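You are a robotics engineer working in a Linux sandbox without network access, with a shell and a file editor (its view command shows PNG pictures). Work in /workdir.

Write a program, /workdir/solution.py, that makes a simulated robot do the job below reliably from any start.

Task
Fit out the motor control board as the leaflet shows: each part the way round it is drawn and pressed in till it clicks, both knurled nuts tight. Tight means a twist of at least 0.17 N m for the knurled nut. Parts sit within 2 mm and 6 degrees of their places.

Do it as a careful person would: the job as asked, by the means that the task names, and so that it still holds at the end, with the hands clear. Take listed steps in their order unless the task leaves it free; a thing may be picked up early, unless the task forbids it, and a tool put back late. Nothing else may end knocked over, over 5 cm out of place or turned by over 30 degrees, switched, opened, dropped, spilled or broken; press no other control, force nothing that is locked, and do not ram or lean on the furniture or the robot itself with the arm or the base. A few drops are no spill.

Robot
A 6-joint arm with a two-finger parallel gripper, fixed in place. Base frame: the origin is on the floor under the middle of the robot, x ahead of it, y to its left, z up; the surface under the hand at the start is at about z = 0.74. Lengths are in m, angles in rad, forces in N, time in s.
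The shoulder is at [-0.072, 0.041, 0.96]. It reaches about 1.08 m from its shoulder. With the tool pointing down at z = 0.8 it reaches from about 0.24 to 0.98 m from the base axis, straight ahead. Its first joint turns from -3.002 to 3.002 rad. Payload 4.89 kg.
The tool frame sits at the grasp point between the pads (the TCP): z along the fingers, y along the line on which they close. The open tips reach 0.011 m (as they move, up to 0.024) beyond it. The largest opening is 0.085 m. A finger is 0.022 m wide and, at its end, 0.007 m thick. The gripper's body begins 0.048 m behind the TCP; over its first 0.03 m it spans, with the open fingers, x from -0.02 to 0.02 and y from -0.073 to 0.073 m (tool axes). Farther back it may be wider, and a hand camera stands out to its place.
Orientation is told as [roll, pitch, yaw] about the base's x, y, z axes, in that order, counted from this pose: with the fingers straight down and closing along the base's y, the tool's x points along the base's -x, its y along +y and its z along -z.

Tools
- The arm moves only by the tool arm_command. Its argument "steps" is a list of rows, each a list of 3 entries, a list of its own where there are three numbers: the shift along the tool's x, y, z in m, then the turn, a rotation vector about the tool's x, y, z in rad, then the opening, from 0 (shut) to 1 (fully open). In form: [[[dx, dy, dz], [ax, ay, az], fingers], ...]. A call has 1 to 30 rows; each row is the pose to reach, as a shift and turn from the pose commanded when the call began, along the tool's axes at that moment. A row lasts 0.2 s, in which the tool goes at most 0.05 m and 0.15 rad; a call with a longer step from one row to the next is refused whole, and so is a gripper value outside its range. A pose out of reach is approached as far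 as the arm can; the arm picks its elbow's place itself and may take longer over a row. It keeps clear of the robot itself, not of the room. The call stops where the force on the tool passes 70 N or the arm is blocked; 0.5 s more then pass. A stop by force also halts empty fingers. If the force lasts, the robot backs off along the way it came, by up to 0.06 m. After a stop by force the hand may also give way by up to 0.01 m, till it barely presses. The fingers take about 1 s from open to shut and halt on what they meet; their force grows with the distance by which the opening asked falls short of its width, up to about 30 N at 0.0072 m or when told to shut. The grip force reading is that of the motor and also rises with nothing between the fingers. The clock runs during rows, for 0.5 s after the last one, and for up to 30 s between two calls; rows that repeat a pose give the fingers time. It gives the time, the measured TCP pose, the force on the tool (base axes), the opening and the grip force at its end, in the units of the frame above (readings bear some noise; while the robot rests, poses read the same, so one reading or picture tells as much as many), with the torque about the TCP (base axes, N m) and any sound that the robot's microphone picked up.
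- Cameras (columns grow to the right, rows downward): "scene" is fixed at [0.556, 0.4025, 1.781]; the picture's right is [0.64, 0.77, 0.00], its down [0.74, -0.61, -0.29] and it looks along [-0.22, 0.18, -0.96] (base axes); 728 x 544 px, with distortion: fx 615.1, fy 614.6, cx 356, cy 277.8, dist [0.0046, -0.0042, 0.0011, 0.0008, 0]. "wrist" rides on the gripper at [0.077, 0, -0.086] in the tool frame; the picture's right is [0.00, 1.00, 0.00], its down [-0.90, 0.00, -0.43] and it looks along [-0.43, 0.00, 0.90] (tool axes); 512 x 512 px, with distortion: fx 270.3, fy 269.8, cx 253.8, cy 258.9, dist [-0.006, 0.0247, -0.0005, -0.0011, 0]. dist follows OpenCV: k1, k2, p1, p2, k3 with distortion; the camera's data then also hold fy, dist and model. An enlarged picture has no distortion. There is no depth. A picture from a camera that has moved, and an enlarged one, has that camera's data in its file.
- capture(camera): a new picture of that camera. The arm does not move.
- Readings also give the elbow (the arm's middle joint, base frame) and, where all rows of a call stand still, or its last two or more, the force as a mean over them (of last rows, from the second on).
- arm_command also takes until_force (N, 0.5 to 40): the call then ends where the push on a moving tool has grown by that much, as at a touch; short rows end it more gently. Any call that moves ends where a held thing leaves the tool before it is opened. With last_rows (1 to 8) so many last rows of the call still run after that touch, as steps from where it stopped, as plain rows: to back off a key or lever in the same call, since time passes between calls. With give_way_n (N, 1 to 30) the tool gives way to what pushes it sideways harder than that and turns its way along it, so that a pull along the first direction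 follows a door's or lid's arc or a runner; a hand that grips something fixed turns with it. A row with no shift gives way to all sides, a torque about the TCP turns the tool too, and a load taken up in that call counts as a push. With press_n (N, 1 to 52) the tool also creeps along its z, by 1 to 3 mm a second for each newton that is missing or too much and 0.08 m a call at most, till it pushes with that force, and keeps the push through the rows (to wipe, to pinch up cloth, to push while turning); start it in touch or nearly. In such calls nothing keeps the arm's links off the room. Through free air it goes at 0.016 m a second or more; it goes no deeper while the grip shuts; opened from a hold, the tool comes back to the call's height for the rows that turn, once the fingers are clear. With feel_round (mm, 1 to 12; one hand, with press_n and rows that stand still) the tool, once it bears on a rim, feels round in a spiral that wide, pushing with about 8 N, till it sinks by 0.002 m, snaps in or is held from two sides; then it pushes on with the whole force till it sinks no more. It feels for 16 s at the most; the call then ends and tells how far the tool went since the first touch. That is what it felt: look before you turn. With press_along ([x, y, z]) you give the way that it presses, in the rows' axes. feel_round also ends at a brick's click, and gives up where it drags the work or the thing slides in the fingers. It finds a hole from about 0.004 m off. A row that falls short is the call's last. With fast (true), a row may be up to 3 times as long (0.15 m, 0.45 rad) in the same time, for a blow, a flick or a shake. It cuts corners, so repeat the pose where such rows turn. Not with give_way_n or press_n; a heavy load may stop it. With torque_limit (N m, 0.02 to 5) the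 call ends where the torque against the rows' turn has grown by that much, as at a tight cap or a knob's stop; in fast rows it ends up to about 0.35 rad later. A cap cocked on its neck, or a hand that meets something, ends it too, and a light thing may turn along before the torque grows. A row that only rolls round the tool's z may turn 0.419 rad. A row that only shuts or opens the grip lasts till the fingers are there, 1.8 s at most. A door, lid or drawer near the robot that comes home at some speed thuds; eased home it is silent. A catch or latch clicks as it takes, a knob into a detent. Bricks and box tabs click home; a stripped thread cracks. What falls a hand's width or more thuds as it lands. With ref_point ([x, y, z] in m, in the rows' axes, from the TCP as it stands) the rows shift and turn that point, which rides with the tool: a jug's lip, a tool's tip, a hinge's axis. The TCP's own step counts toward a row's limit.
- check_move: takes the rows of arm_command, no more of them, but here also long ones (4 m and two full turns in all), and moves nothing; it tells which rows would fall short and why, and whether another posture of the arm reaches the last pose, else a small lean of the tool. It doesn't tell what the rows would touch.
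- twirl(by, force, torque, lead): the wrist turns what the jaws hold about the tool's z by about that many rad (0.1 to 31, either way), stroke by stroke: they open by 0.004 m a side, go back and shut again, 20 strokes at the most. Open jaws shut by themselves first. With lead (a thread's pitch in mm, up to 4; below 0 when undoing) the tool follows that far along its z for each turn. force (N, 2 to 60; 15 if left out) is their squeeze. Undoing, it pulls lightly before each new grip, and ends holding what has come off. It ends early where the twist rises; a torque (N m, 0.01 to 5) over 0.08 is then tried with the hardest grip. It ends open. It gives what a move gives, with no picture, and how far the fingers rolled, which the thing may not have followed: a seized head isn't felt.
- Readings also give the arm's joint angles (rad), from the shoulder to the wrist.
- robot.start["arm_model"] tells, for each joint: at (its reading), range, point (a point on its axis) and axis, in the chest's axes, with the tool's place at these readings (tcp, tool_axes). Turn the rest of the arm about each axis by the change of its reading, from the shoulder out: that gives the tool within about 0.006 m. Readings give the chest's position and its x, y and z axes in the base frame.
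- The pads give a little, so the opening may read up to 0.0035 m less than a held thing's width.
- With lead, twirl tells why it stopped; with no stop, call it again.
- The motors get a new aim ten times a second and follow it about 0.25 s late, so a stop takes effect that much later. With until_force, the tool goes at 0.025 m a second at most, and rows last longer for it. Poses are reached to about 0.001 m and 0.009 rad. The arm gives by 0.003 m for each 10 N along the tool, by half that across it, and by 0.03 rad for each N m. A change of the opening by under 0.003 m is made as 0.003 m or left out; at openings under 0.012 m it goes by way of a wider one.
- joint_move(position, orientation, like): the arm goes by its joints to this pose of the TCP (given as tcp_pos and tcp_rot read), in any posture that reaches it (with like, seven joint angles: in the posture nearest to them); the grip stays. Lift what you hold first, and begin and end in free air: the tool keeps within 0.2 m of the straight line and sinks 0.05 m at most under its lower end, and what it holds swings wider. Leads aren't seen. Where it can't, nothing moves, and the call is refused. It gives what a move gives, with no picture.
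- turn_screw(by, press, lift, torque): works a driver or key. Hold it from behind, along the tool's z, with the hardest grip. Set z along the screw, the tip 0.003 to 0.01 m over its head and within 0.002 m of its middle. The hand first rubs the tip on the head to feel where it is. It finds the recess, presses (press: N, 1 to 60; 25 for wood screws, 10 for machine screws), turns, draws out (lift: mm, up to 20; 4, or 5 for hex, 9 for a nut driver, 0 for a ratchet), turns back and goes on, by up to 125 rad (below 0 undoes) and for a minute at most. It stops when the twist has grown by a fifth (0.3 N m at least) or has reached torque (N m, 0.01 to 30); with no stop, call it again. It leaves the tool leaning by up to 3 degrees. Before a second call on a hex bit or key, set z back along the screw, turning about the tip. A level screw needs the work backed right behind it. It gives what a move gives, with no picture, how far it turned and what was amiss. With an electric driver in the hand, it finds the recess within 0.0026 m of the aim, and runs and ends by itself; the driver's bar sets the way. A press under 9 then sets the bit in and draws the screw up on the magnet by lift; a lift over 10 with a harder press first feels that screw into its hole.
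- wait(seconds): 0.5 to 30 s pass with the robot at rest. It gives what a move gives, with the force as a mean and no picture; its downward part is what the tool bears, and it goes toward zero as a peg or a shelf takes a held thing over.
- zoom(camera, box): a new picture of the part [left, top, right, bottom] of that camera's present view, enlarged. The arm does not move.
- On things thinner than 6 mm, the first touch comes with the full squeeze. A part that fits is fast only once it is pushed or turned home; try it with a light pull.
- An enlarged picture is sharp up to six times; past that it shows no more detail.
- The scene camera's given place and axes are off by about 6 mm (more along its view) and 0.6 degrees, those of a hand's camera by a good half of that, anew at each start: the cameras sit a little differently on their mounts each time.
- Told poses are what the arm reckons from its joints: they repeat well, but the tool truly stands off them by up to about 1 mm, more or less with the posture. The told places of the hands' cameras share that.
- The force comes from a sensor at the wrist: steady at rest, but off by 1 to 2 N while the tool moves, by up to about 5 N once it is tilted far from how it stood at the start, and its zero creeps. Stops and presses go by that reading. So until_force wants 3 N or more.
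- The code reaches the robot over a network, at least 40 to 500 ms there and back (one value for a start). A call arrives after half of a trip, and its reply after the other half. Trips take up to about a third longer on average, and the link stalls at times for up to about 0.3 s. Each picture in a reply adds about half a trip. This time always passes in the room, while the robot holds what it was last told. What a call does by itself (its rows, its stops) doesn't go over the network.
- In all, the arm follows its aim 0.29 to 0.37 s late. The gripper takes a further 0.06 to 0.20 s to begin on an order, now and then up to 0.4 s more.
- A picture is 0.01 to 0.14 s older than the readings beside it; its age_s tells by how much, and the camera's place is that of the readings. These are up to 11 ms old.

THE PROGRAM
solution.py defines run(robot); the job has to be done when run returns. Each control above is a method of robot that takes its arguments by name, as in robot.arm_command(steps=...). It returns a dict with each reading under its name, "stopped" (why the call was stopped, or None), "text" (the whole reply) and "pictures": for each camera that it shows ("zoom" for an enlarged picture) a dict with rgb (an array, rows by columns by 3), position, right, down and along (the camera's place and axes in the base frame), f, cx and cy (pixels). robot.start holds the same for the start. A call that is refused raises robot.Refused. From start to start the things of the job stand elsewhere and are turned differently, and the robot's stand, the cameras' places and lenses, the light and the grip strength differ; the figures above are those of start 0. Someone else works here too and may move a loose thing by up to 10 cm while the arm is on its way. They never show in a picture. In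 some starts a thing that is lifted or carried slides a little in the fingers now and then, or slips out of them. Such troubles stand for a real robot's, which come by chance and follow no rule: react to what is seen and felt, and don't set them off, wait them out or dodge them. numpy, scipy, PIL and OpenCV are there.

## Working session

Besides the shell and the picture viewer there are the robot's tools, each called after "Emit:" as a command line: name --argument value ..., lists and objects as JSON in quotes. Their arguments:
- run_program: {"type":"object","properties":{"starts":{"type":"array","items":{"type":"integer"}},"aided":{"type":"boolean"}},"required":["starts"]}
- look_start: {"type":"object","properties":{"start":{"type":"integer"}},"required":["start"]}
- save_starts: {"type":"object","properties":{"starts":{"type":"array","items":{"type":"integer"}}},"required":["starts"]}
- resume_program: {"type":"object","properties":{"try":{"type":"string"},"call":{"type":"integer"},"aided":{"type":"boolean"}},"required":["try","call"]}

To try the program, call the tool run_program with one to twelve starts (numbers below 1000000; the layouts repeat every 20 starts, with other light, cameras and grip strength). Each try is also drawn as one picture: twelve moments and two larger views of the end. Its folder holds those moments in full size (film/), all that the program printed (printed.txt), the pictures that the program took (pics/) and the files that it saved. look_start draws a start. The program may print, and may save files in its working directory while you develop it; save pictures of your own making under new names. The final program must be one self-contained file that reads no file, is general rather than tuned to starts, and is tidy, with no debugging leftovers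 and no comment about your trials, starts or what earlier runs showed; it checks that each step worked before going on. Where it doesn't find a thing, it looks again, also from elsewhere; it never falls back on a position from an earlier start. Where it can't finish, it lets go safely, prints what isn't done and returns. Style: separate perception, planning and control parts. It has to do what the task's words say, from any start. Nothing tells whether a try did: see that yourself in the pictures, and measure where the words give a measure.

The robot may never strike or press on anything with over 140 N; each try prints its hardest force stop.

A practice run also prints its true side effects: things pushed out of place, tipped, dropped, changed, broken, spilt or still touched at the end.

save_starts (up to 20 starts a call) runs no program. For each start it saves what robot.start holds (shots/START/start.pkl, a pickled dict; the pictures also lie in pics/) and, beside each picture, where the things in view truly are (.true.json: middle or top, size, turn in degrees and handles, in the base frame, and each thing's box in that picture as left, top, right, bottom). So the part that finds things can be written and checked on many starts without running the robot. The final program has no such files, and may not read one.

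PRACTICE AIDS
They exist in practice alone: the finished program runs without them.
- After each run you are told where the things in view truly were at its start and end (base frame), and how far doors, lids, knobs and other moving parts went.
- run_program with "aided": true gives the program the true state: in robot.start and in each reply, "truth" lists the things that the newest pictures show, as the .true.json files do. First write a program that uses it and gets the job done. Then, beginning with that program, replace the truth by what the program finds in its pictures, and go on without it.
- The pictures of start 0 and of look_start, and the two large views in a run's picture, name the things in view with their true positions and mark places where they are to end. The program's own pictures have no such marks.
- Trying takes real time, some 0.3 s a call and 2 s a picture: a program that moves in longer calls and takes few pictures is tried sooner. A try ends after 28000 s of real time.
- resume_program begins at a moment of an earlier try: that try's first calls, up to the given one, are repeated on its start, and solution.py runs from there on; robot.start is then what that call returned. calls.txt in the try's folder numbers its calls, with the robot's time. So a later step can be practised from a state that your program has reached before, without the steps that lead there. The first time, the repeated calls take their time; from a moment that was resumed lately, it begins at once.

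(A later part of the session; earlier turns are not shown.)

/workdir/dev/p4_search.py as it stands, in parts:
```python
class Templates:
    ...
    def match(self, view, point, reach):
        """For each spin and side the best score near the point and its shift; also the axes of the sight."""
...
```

Emit:
run_program --starts '[1,4,7,9]'

```text
start 1: the program crashed; ended at 207 s after 111 calls; force stops 0; side effects: none; picture: runs/016_start1/film.png
truly, at the start (base frame, m): control board chassis middle [0.638, 0.335, 0.771], turned -90.0 degrees; fan bridge middle [0.577, 0.022, 0.756], turned -25.0 degrees; motor driver middle [0.503, 0.659, 0.751], turned -104.0 degrees; terminal block middle [0.547, 0.519, 0.754], turned -101.0 degrees; motor driver middle [0.579, 0.702, 0.754], turned -10.0 degrees; terminal block middle [0.69, 0.556, 0.754], turned -84.0 degrees; motor driver middle [0.61, 0.467, 0.756], turned -66.0 degrees; terminal block middle [0.65, 0.634, 0.754], turned 7.0 degrees; motor driver middle [0.547, 0.591, 0.756], turned -151.0 degrees; terminal block middle [0.44, 0.441, 0.746], turned 54.0 degrees; flat fuse middle [0.617, -0.108, 0.742], turned -97.0 degrees; flat fuse middle [0.529, 0.345, 0.742], turned -101.0 degrees; flat fuse middle [0.836, 0.072, 0.742], turned 127.0 degrees; relay middle [0.51, 0.192, 0.753], turned -29.0 degrees; processor card middle [0.716, 0.626, 0.761], turned -90.0 degrees; radio card middle [0.715, 0.525, 0.768], turned -90.0 degrees
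truly, at the end (base frame, m): control board chassis middle [0.638, 0.335, 0.771], turned -90.0 degrees; fan bridge middle [0.577, 0.021, 0.756], turned -25.0 degrees; terminal block middle [0.547, 0.519, 0.754], turned -101.0 degrees; terminal block middle [0.69, 0.556, 0.754], turned -84.0 degrees; motor driver middle [0.61, 0.467, 0.756], turned -66.0 degrees; terminal block middle [0.65, 0.634, 0.754], turned 7.0 degrees; motor driver middle [0.547, 0.591, 0.756], turned -151.0 degrees; terminal block middle [0.44, 0.441, 0.746], turned 54.0 degrees; flat fuse middle [0.617, -0.108, 0.742], turned -97.0 degrees; flat fuse middle [0.58, 0.169, 0.76], turned -90.0 degrees; flat fuse middle [0.63, 0.257, 0.765], turned 90.0 degrees; relay middle [0.51, 0.192, 0.753], turned -29.0 degrees; processor card middle [0.716, 0.626, 0.761], turned -90.0 degrees; radio card middle [0.715, 0.525, 0.768], turned -90.0 degrees; knurled nut middle [0.625, 0.107, 0.755], turned 39.0 degrees; knurled nut middle [0.474, 0.114, 0.747], turned 35.0 degrees
1 seated [10] 20 250 3
Traceback (most recent call last):
  File "solution.py", line 2471, in run
    job._fill(num); save_state(job.eyes,w)
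    ~~~~~~~~~^^^^^
  File "solution.py", line 2354, in _fill
    self._move(number)
    ~~~~~~~~~~^^^^^^^^
  File "solution.py", line 2367, in _move
    self.survey.find_parts([kind])
    ~~~~~~~~~~~~~~~~~~~~~~^^^^^^^^
  File "solution.py", line 1953, in find_parts
    self._fly_over(margin)
    ~~~~~~~~~~~~~~^^^^^^^^
  File "solution.py", line 1922, in _fly_over
    centres = self.map.near(self._work_things(), margin - 0.09)
              ^^^^^^^^^^^^^
AttributeError: 'NoneType' object has no attribute 'near'

start 4: the program ran to its end; ended at 284 s after 184 calls; force stops 0; side effects: none; picture: runs/016_start4/film.png
truly, at the start (base frame, m): control board chassis middle [0.749, 0.274, 0.771], turned 4.0 degrees; fan bridge middle [0.834, -0.085, 0.755], turned -150.0 degrees; motor driver middle [0.647, 0.635, 0.751], turned -30.0 degrees; terminal block middle [0.619, 0.394, 0.746], turned -124.0 degrees; motor driver middle [0.635, 0.561, 0.751], turned -66.0 degrees; terminal block middle [0.783, 0.583, 0.754], turned 145.0 degrees; motor driver middle [0.704, 0.376, 0.748], turned 83.0 degrees; terminal block middle [0.832, 0.544, 0.754], turned -32.0 degrees; motor driver middle [0.706, 0.519, 0.756], turned 109.0 degrees; terminal block middle [0.83, 0.431, 0.754], turned 7.0 degrees; flat fuse middle [0.653, 0.075, 0.742], turned 68.0 degrees; flat fuse middle [0.683, 0.121, 0.746], turned -91.0 degrees; flat fuse middle [0.718, -0.056, 0.75], turned 75.0 degrees; relay middle [0.861, 0.107, 0.761], turned 54.0 degrees; processor card middle [0.866, 0.576, 0.761], turned -90.0 degrees; radio card middle [0.865, 0.475, 0.768], turned -90.0 degrees
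truly, at the end (base frame, m): control board chassis middle [0.749, 0.274, 0.771], turned 4.0 degrees; fan bridge middle [0.834, -0.085, 0.755], turned -150.0 degrees; motor driver middle [0.647, 0.635, 0.751], turned -30.0 degrees; terminal block middle [0.619, 0.394, 0.746], turned -124.0 degrees; motor driver middle [0.635, 0.561, 0.751], turned -66.0 degrees; terminal block middle [0.783, 0.583, 0.754], turned 145.0 degrees; motor driver middle [0.704, 0.376, 0.748], turned 83.0 degrees; motor driver middle [0.706, 0.519, 0.756], turned 109.0 degrees; terminal block middle [0.83, 0.431, 0.754], turned 7.0 degrees; flat fuse middle [0.824, 0.325, 0.766], turned 4.0 degrees; flat fuse middle [0.826, 0.298, 0.765], turned 4.0 degrees; flat fuse middle [0.828, 0.271, 0.766], turned -176.0 degrees; relay middle [0.861, 0.107, 0.761], turned 53.0 degrees; processor card middle [0.866, 0.576, 0.761], turned -90.0 degrees; knurled nut middle [0.758, 0.003, 0.755], turned 19.0 degrees; knurled nut middle [0.918, 0.009, 0.749], turned -52.0 degrees
4 seated [10, 11, 12] 33 381 5

start 7: the program crashed; ended at 241 s after 138 calls; force stops 0; side effects: none; picture: runs/016_start7/film.png
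truly, at the start (base frame, m): control board chassis middle [0.798, -0.018, 0.771], turned -89.0 degrees; fan bridge middle [0.813, -0.464, 0.752], turned 31.0 degrees; motor driver middle [0.626, 0.303, 0.751], turned -132.0 degrees; terminal block middle [0.802, 0.314, 0.762], turned -90.0 degrees; motor driver middle [0.71, 0.359, 0.751], turned 56.0 degrees; terminal block middle [0.751, 0.238, 0.754], turned 89.0 degrees; motor driver middle [0.769, 0.333, 0.756], turned 124.0 degrees; terminal block middle [0.782, 0.258, 0.754], turned 80.0 degrees; motor driver middle [0.619, 0.096, 0.751], turned -146.0 degrees; terminal block middle [0.621, 0.162, 0.746], turned 42.0 degrees; flat fuse middle [0.933, -0.377, 0.742], turned 91.0 degrees; flat fuse middle [0.702, -0.191, 0.75], turned -32.0 degrees; flat fuse middle [0.688, -0.321, 0.75], turned 31.0 degrees; relay middle [0.639, -0.196, 0.753], turned 48.0 degrees; processor card middle [0.85, 0.312, 0.756], turned 96.0 degrees; radio card middle [0.865, 0.175, 0.768], turned -90.0 degrees
truly, at the end (base frame, m): control board chassis middle [0.798, -0.018, 0.771], turned -89.0 degrees; fan bridge middle [0.813, -0.464, 0.752], turned 30.0 degrees; motor driver middle [0.626, 0.303, 0.751], turned -132.0 degrees; terminal block middle [0.802, 0.314, 0.762], turned -90.0 degrees; motor driver middle [0.71, 0.359, 0.751], turned 56.0 degrees; terminal block middle [0.751, 0.238, 0.754], turned 89.0 degrees; motor driver middle [0.769, 0.333, 0.756], turned 124.0 degrees; terminal block middle [0.782, 0.258, 0.754], turned 80.0 degrees; motor driver middle [0.619, 0.096, 0.751], turned -146.0 degrees; terminal block middle [0.621, 0.162, 0.746], turned 42.0 degrees; flat fuse middle [0.933, -0.377,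 0.742], turned 91.0 degrees; flat fuse middle [0.729, -0.222, 0.76], turned 89.0 degrees; flat fuse middle [0.791, -0.097, 0.766], turned 91.0 degrees; relay middle [0.639, -0.196, 0.753], turned 48.0 degrees; processor card middle [0.85, 0.312, 0.756], turned 96.0 degrees; radio card middle [0.865, 0.175, 0.768], turned -90.0 degrees
7 seated [10] 34 306 6
Traceback (most recent call last):
  File "solution.py", line 2471, in run
    job._fill(num); save_state(job.eyes,w)
    ~~~~~~~~~^^^^^
  File "solution.py", line 2354, in _fill
    self._move(number)
    ~~~~~~~~~~^^^^^^^^
  File "solution.py", line 2367, in _move
    self.survey.find_parts([kind])
    ~~~~~~~~~~~~~~~~~~~~~~^^^^^^^^
  File "solution.py", line 1953, in find_parts
    self._fly_over(margin)
    ~~~~~~~~~~~~~~^^^^^^^^
  File "solution.py", line 1922, in _fly_over
    centres = self.map.near(self._work_things(), margin - 0.09)
              ^^^^^^^^^^^^^
AttributeError: 'NoneType' object has no attribute 'near'

start 9: the program ran to its end; ended at 532 s after 242 calls; force stops 0; side effects: none; picture: runs/016_start9/film.png
truly, at the start (base frame, m): control board chassis middle [0.639, 0.334, 0.771], turned -45.0 degrees; fan bridge middle [0.954, 0.206, 0.755], turned -131.0 degrees; motor driver middle [0.323, 0.444, 0.751], turned 44.0 degrees; terminal block middle [0.407, 0.434, 0.754], turned 77.0 degrees; motor driver middle [0.336, 0.428, 0.751], turned -140.0 degrees; terminal block middle [0.401, 0.526, 0.754], turned -38.0 degrees; motor driver middle [0.491, 0.436, 0.756], turned -111.0 degrees; terminal block middle [0.495, 0.498, 0.762], turned 45.0 degrees; motor driver middle [0.575, 0.462, 0.756], turned 82.0 degrees; terminal block middle [0.519, 0.288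, 0.746], turned 89.0 degrees; flat fuse middle [0.968, 0.347, 0.742], turned -54.0 degrees; flat fuse middle [0.576, 0.247, 0.742], turned -29.0 degrees; flat fuse middle [0.735, 0.144, 0.75], turned -15.0 degrees; relay middle [0.76, 0.22, 0.765], turned 45.0 degrees; processor card middle [0.488, 0.595, 0.761], turned -45.0 degrees; radio card middle [0.559, 0.523, 0.768], turned -45.0 degrees
truly, at the end (base frame, m): control board chassis middle [0.639, 0.334, 0.771], turned -45.0 degrees; fan bridge middle [0.954, 0.206, 0.755], turned -131.0 degrees; motor driver middle [0.323, 0.444, 0.751], turned 44.0 degrees; terminal block middle [0.407, 0.434, 0.754], turned 77.0 degrees; motor driver middle [0.336, 0.428, 0.751], turned -140.0 degrees; terminal block middle [0.401, 0.526, 0.754], turned -38.0 degrees; motor driver middle [0.491, 0.436, 0.756], turned -111.0 degrees; terminal block middle [0.495, 0.498, 0.762], turned 45.0 degrees; motor driver middle [0.575, 0.462, 0.756], turned 82.0 degrees; terminal block middle [0.519, 0.288, 0.746], turned 89.0 degrees; flat fuse middle [0.706, 0.167, 0.75], turned 135.0 degrees; flat fuse middle [0.529, 0.221, 0.742], turned -150.0 degrees; flat fuse middle [0.688, 0.274, 0.766], turned 135.0 degrees; relay middle [0.76, 0.22, 0.765], turned 45.0 degrees; processor card middle [0.488, 0.595, 0.761], turned -45.0 degrees; radio card middle [0.559, 0.523, 0.768], turned -45.0 degrees
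9 seated [10] 68 567 22
```

```bash
cd /workdir/dev; cat > nv.py <<'EOF'
import sys,re,glob
# compact notes viewer: nv.py run [from_line] 
d=glob.glob(f'/workdir/runs/{sys.argv[1]}')[0]; out=[]; pr=[]
pat=sys.argv[2] if len(sys.argv)>2 else None
for l in open(d+'/notes.txt'):
    l=l.rstrip(); m=re.match(r'\[p(\d+) c(\d+) t(\d+)\] +(.*)',l)
    if not m: continue
    t=re.sub(r'fit\(s(\S+) c(\S+) e(\S+) sh\S+ \[[^\]]*\] tilt (\d+)\)',r'(c\2 e\3 t\4)',m[4]); t=re.sub(r'\[ +','[',re.sub(r' +',' ',t))
    if t.startswith('press'):
        q=re.match(r'press (\S+) \[(\S+) (\S+) (\S+) ?\](.*)',t); pr.append('%.1f@%.0f%s'%(float(q[1]),float(q[4]),q[5].strip())); continue
    if pr: out.append('press '+' '.join(pr)); pr=[]
    out.append(('\np%s c%s '%(m[1],m[2]) if t.startswith(('====','TROUBLE')) else 'p%s '%m[1] if t.startswith(('watch','gauge','sight')) else '')+t)
if pr: out.append('press '+' '.join(pr))
txt=' | '.join(out)
for l in txt.split('\n'):
    if not pat or re.search(pat,l): print(l)
EOF
for s in 1 4 7; do echo START $s; python3 nv.py 016_start$s; done
```

```text
START 1

p0 c0 ==== 10 yellow fuse lean -28 -28 left 1 False 18.90 28.90 16.48 | p1 sight (c2.48 e0.97 t87) [0.2 0.6 -0.2] 0.54 | p2 sight (c2.34 e0.99 t87) [0.3 0. 0.2] 0.13 | graze False [0. 0. -2.] | gripped 18.70 18.90 [-0.3 -0.1 0.3] | steady (c1.60 e0.94 t89) | p3 watch [0.5 0. -0.4] [-0. 1.3 -0. ] | steady (c2.38 e0.98 t87) | p4 watch [0.2 -0. -0.2] [0.2 0. 0. ] | down True 0.34 [-0.2 -0.2 0.4] | 
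p4 c18 ==== 10 yellow fuse lean -47 40 left -1 True 18.90 28.90 4.70 | p5 sight (c2.63 e1.00 t87) [0.8 -0.3 0.7] 0.41 | p6 sight (c2.38 e1.00 t87) [0.3 -0.6 -0.6] 0.38 | graze False [0. 0. -2.] | gripped 18.70 18.90 [-3.1 1.4 3.5] | steady (c2.35 e0.97 t87) | p7 watch [-0.7 -0. 0.5] [-0.1 0.6 0.1] | steady (c1.56 e0.96 t0) | p8 watch [0.1 -0. -0.1] [-0.1 -0.3 -0.1] | fixture (c2.58 e0.86 t0) [0.6 0. 0.1] | steady (c0.66 e0.81 t3) slid (c0.68 e0.97 t14) | p9 watch SLID [2.1 0.2 0.5] [1.1 14.1 0.9] | fixture (c2.51 e0.86 t0) [-0.1 0.1 0. ] | steady (c0.49 e0.72 t1) slid (c0.69 e0.99 t9) | p10 watch SLID [-0.6 -0.1 -1.4] [0.1 -8.5 -0.3] | fixture (c2.42 e0.85 t0) [-0.2 0.1 -0. ] | steady (c0.51 e0.98 t0) slid (c0.37 e0.92 t19) | p11 watch [-0.1 0.2 0.3] [0.1 -0.2 0.1] | fixture (c2.54 e0.89 t0) [0.1 -0.1 0.2] | press 7.7@0 7.6@2 6.9@4 6.9@6 6.4@9 5.6@10 5.2@12 5.0@13 4.1@15 1.0@11snap | fixture (c2.55 e0.81 t0) [-0.1 -0.3 0. ] | p12 gauge (c0.50 e0.88 t0) [0.8 0.1 8.7] 0.23 | press -0.6@0 -0.7@2 -0.8@7 -0.6@9 -0.6@11 -0.7@13 -0.8@15 -0.9@19 -1.0@22 -1.1@24 -1.1@26 -1.1@28 -1.5@33 -1.7@35 | fixture (c2.63 e0.77 t0) [-0.3 0.4 0.1] | p13 gauge (c1.55 e0.98 t2) [0.1 0.3 0.1] 1.72 | 
p13 c87 ==== 11 blue fuse lean -47 40 left 0 True 18.90 28.90 10.65 | p14 sight (c2.70 e0.99 t87) [0.7 -0. 0.1] 0.49 | p15 sight (c2.60 e0.99 t87) [0. -0.1 -0.1] 0.43 | graze False [0. 0. -2.] | gripped 18.70 18.90 [-1.7 1.2 2.1] | steady (c2.72 e0.99 t87) | p16 watch [-0.4 -0. 0.8] [0.1 -0.3 -0.5] | steady (c2.15 e0.99 t1) | p17 watch [-0.3 0. 0.7] [-0.3 0.3 0.4] | fixture (c2.88 e0.86 t0) [-0.1 -0.8 1.1] | steady (c1.93 e0.98 t1) | p18 watch [-0.2 -0.1 0.2] [0.4 -0.5 0.1] | fixture (c2.93 e0.85 t0) [0.8 -0.5 0.4] | steady (c1.90 e1.00 t0) | p19 watch [-0.3 0. 0.5] [-0.1 -0.3 0.1] | fixture (c2.93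 e0.81 t0) [0.3 -0. 0.3] | press -1.8@0 | fixture (c2.85 e0.34 t0) [-0.6 -0.7 -0.4] | 
p20 c110 TROUBLE the right mat does not lie as it did
START 4

p0 c0 ==== 10 yellow fuse lean 52 -35 left -1 True 18.90 28.90 5.90 | p1 sight (c2.85 e0.99 t87) [-0.6 0.1 0.1] 0.57 | p2 sight (c-2.29 e0.00 t87) [1.7 1.3 0. ] 0.19 | 
p2 c6 TROUBLE the part does not lie as it did | nothing at [718.2 -56.6 751. ] | inspect [760.4 -34.4 755.4] 3 yellow fuse (c2.70 e0.97 t87) | 
p9 c22 ==== 10 yellow fuse lean 47 -40 left -1 True 18.90 24.90 7.96 | p10 sight (c2.90 e1.00 t87) [-0.7 0.4 0. ] 0.64 | p11 sight (c2.48 e0.99 t85) [-0.1 -0. -0.3] 2.27 | graze False [0. 0. -2.] | gripped 18.80 18.90 [-0.5 -1.4 2.8] | steady (c2.17 e0.99 t84) | p12 watch [-0.6 -0.1 -0. ] [0. -0.9 -0.3] | steady (c1.80 e0.98 t0) | p13 watch [-0.4 -0.1 0.3] [-0.3 -0.6 0.2] | fixture (c2.58 e0.88 t0) [-0.1 0.2 0.6] | steady (c0.85 e0.98 t0) slid (c0.84 e0.98 t1) | p14 watch [0.2 -0. -0.2] [0.3 0.5 0. ] | fixture (c2.79 e0.93 t0) [-0. -0.5 -0.3] | press 6.2@0 6.1@2 5.2@4 5.1@6 5.2@8 4.9@10 4.8@12 3.3@12 3.0@14 2.7@16 -0.6@12snap | fixture (c2.55 e0.80 t0) [0.2 0.3 0.4] | p15 gauge (c2.71 e1.00 t2) [-0.1 0.1 -0.2] 1.57 | 
p15 c59 ==== 11 blue fuse lean -28 -2 left 1 False 18.90 28.90 15.15 | p16 sight (c2.88 e1.00 t112) [0.2 0.1 0.1] 1.61 | p17 sight (c2.73 e0.99 t113) [-0. 0.2 -0.1] 0.63 | gripped 19.20 18.90 [-0.6 0.3 0.3] | steady (c2.48 e0.99 t111) | p18 watch [0.1 0. -0.6] [-2.3 1.7 0.9] | steady (c2.47 e0.99 t86) | p19 watch [0.2 -0. -0.1] [-0.7 0.7 0.1] | down True 0.58 [0.1 -0.1 0.3] | 
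p19 c76 ==== 11 blue fuse lean -47 40 left -1 True 18.90 28.90 4.75 | p20 sight (c2.52 e1.00 t87) [0.3 -1.5 -0. ] 0.67 | p21 sight (c2.28 e1.00 t87) [0.2 -0.2 0. ] 0.60 | graze False [0. 0. -2.] | gripped 18.80 18.90 [-3. -2. 4.3] | steady (c2.23 e0.99 t87) | p22 watch [0.2 -0. 0.3] [0.3 0.2 -0.3] | steady (c1.69 e0.98 t0) | p23 watch [0. 0. 0.1] [-0.1 -0.2 0.2] | fixture (c2.58 e0.90 t0) [-0.3 -0.6 -0.6] | steady (c0.43 e0.97 t0) slid (c0.45 e0.98 t1) | p24 watch [-0.2 -0. 0.3] [0. -0.2 -0.1] | fixture (c2.55 e0.85 t0) [-0.1 -0.2 -0.1] | press 4.6@1 4.2@3 3.8@5 3.8@6 3.1@8 3.0@11 2.8@13 1.5@13 1.0@14 0.9@15 -2.4@13snap | fixture (c2.41 e0.69 t0) [0.2 0.2 -0. ] | p25 gauge (c0.43 e0.90 t5) [0.3 -1. 30.1] 4.55 | press -0.5@1 -0.5@3 -0.6@6 -0.7@8 -0.8@10 -0.8@12 -0.8@14 -0.8@17 -0.9@19 -0.8@21 -0.9@22 -0.9@26 -1.1@28 -1.1@29 -1.1@31 -1.1@34 -1.1@36 -1.1@38 -1.1@40 -1.1@43 -1.1@45 -1.2@47 | fixture (c2.61 e0.72 t0) [-0.1 0.3 0.4] | p26 gauge (c1.40 e0.96 t1) [0.2 0. 0.5] 1.09 | 
p26 c147 ==== 12 red fuse lean 52 -35 left -1 True 18.90 28.90 5.80 | p27 sight (c2.78 e0.96 t86) [-0.9 0.6 -0.1] 1.75 | p28 sight (c2.73 e0.95 t85) [0.1 -0.2 0. ] 0.10 | graze False [0. 0. -2.] | gripped 18.80 18.90 [-0.4 -0.7 1. ] | steady (c2.70 e0.98 t86) | p29 watch [-0.6 0. -0. ] [-0. 0.5 0.1] | steady (c2.43 e0.95 t2) | p30 watch [-0.1 -0. 0.1] [0. 1.3 0.1] | fixture (c2.69 e0.88 t0) [-0. -0.6 -0.5] | steady (c1.57 e0.95 t1) | p31 watch [0. 0. -0.2] [-0. -1.5 -0.1] | fixture (c2.69 e0.92 t0) [-0.2 0.2 0.3] | steady (c1.73 e0.98 t0) | p32 watch [-0.1 0. 0.1] [0.1 0.2 0.1] | fixture (c2.69 e0.93 t0) [0.3 -0.2 -0.4] | press 6.5@0 5.8@3 5.5@4 5.4@6 5.3@8 4.9@10 4.1@10 3.5@12 3.0@14 2.9@15 -0.4@11snap | fixture (c2.46 e0.76 t0) [-0. 0.2 0.3] | p33 gauge (c2.72 e0.98 t1) [-0.1 -0.1 -0.3] 1.14
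START 7

p0 c0 ==== 10 yellow fuse lean -47 40 left -1 True 18.90 28.90 4.31 | p1 sight (c2.56 e1.00 t87) [-0.1 0.6 -0.1] 0.57 | p2 sight (c2.32 e0.99 t87) [-0.4 0.3 0.1] 0.33 | graze True [1.2 -0.4 -0.6] | gripped 19.20 18.90 [0.7 -2.5 0.3] | steady (c2.31 e0.99 t88) | p3 watch [0. -0.1 0.2] [0.1 -0.8 0.1] | steady (c2.67 e1.00 t1) | p4 watch [0.3 0. -0.2] [0.1 1.2 0.1] | fixture (c2.71 e0.88 t0) [-0.1 0.1 0.3] | steady (c0.89 e1.00 t0) slid (c0.89 e1.00 t0) | p5 watch [-0. -0. -0.2] [-0.1 -0.6 0. ] | fixture (c2.61 e0.88 t0) [0.3 0.1 0.1] | press 5.5@1 5.6@3 5.2@6 5.1@7 4.8@8 4.2@11 3.1@12 2.9@13 2.6@14 -0.8@11snap | fixture (c2.54 e0.76 t0) [-0.3 -0.2 -0.3] | p6 gauge (c0.60 e0.91 t8) [-0.1 -1.9 30. ] 7.52 | 
p6 c36 ==== 11 blue fuse lean -47 40 left 0 True 18.90 28.90 10.24 | p7 sight (c2.47 e0.95 t87) [-0.5 -0.1 0.3] 0.15 | p8 sight (c2.17 e1.00 t87) [0.3 0.4 -0.2] 0.23 | graze False [0. 0. -2.] | gripped 18.70 18.90 [2.5 -1.7 3. ] | steady (c2.28 e1.00 t87) | p9 watch [0.1 0. 0.1] [-0. -0.2 -0.3] | steady (c2.03 e0.99 t1) | p10 watch [-0.4 -0.1 0.8] [-0.2 -0.4 -0.2] | fixture (c2.88 e0.82 t0) [-0.9 0.5 0.6] | steady (c1.79 e0.86 t2) slid (c2.58 e0.99 t5) | p11 watch SLID [-1.3 0. 3.8] [-0.3 4.6 -0.1] | fixture (c2.90 e0.77 t0) [0.7 -0.3 1. ] | steady (c2.58 e1.00 t2) | p12 watch [0.3 0. 0.3] [0.1 2.2 -0.1] | fixture (c2.92 e0.86 t0) [0.1 -0.3 0.3] | steady (c2.57 e0.99 t1) | p13 watch [-0. -0. -0.2] [0.2 -0.7 -0. ] | fixture (c2.92 e0.88 t0) [-0.1 0. -0.1] | press 1.0@1 1.1@3 1.1@7 1.0@10 | fixture (c2.63 e0.72 t0) [-0.3 0.9 -0.9] | p14 gauge (c-1.10 e0.46 t3) [-0.5 0.7 -12.2] 3.30 | 
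p14 c69 TROUBLE the blue fuse is not home | inspect [729.1 -221.2 759.8] 3 blue fuse (c2.25 e0.90 t117) | 
p17 c76 ==== 11 blue fuse lean -32 -2 left 1 False 18.90 28.90 15.35 | p18 sight (c2.62 e1.00 t114) [0.6 0.3 -0.1] 2.89 | p19 sight (c2.41 e0.99 t115) [-0.3 0.1 -0. ] 0.76 | gripped 18.70 18.90 [0.9 0.9 1.5] | steady (c2.64 e0.97 t115) | p20 watch [-0. 0. -0.1] [-0.3 0.2 -0.2] | steady (c1.93 e0.99 t87) | p21 watch [0.1 0. -0.2] [-0. 0. -0.] | down True 0.83 [0.2 -0.1 -0.1] | 
p21 c93 ==== 11 blue fuse lean -42 45 left 0 True 18.90 28.90 10.65 | p22 sight (c2.50 e1.00 t86) [-0.7 0.5 0. ] 0.76 | p23 sight (c2.31 e1.00 t87) [-0.1 0.5 -0.3] 0.49 | graze False [0. 0. -2.] | gripped 19.20 18.90 [2.7 -2.5 2.6] | steady (c2.08 e0.99 t87) | p24 watch [-0.6 -0. 0.5] [0. 0.1 -0.2] | 
p24 c103 TROUBLE the part slipped from the fingers | inspect [654.9 -33.4 755. ] 3 blue fuse (c2.69 e0.96 t87) | 
p28 c113 ==== 11 blue fuse lean -47 40 left 0 True 18.90 28.90 10.65 | p29 sight (c2.53 e1.00 t86) [-0.6 0.7 -0.3] 0.67 | p30 sight (c2.29 e1.00 t87) [-0.2 0.2 0.1] 0.44 | graze False [0. 0. -2.] | gripped 18.70 18.90 [0.4 -2.7 2.6] | steady (c2.22 e0.99 t87) | p31 watch [0.3 -0.1 0.4] [0.3 -0.1 -0.1] | steady (c2.47 e0.99 t1) | p32 watch [0.2 -0. -0.1] [-0.1 0.1 0.1] | fixture (c2.92 e0.80 t0) [1.2 -0.7 0.5] | steady (c2.30 e0.99 t0) | p33 watch [-0. 0. -0.] [-0.1 0. 0.1] | fixture (c2.94 e0.89 t0) [-0.4 -0.1 0.4] | press -1.6@1 | fixture (c2.82 e0.29 t0) [-1.3 -0.9 -0.6] | 
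p34 c137 TROUBLE the right mat does not lie as it did
```

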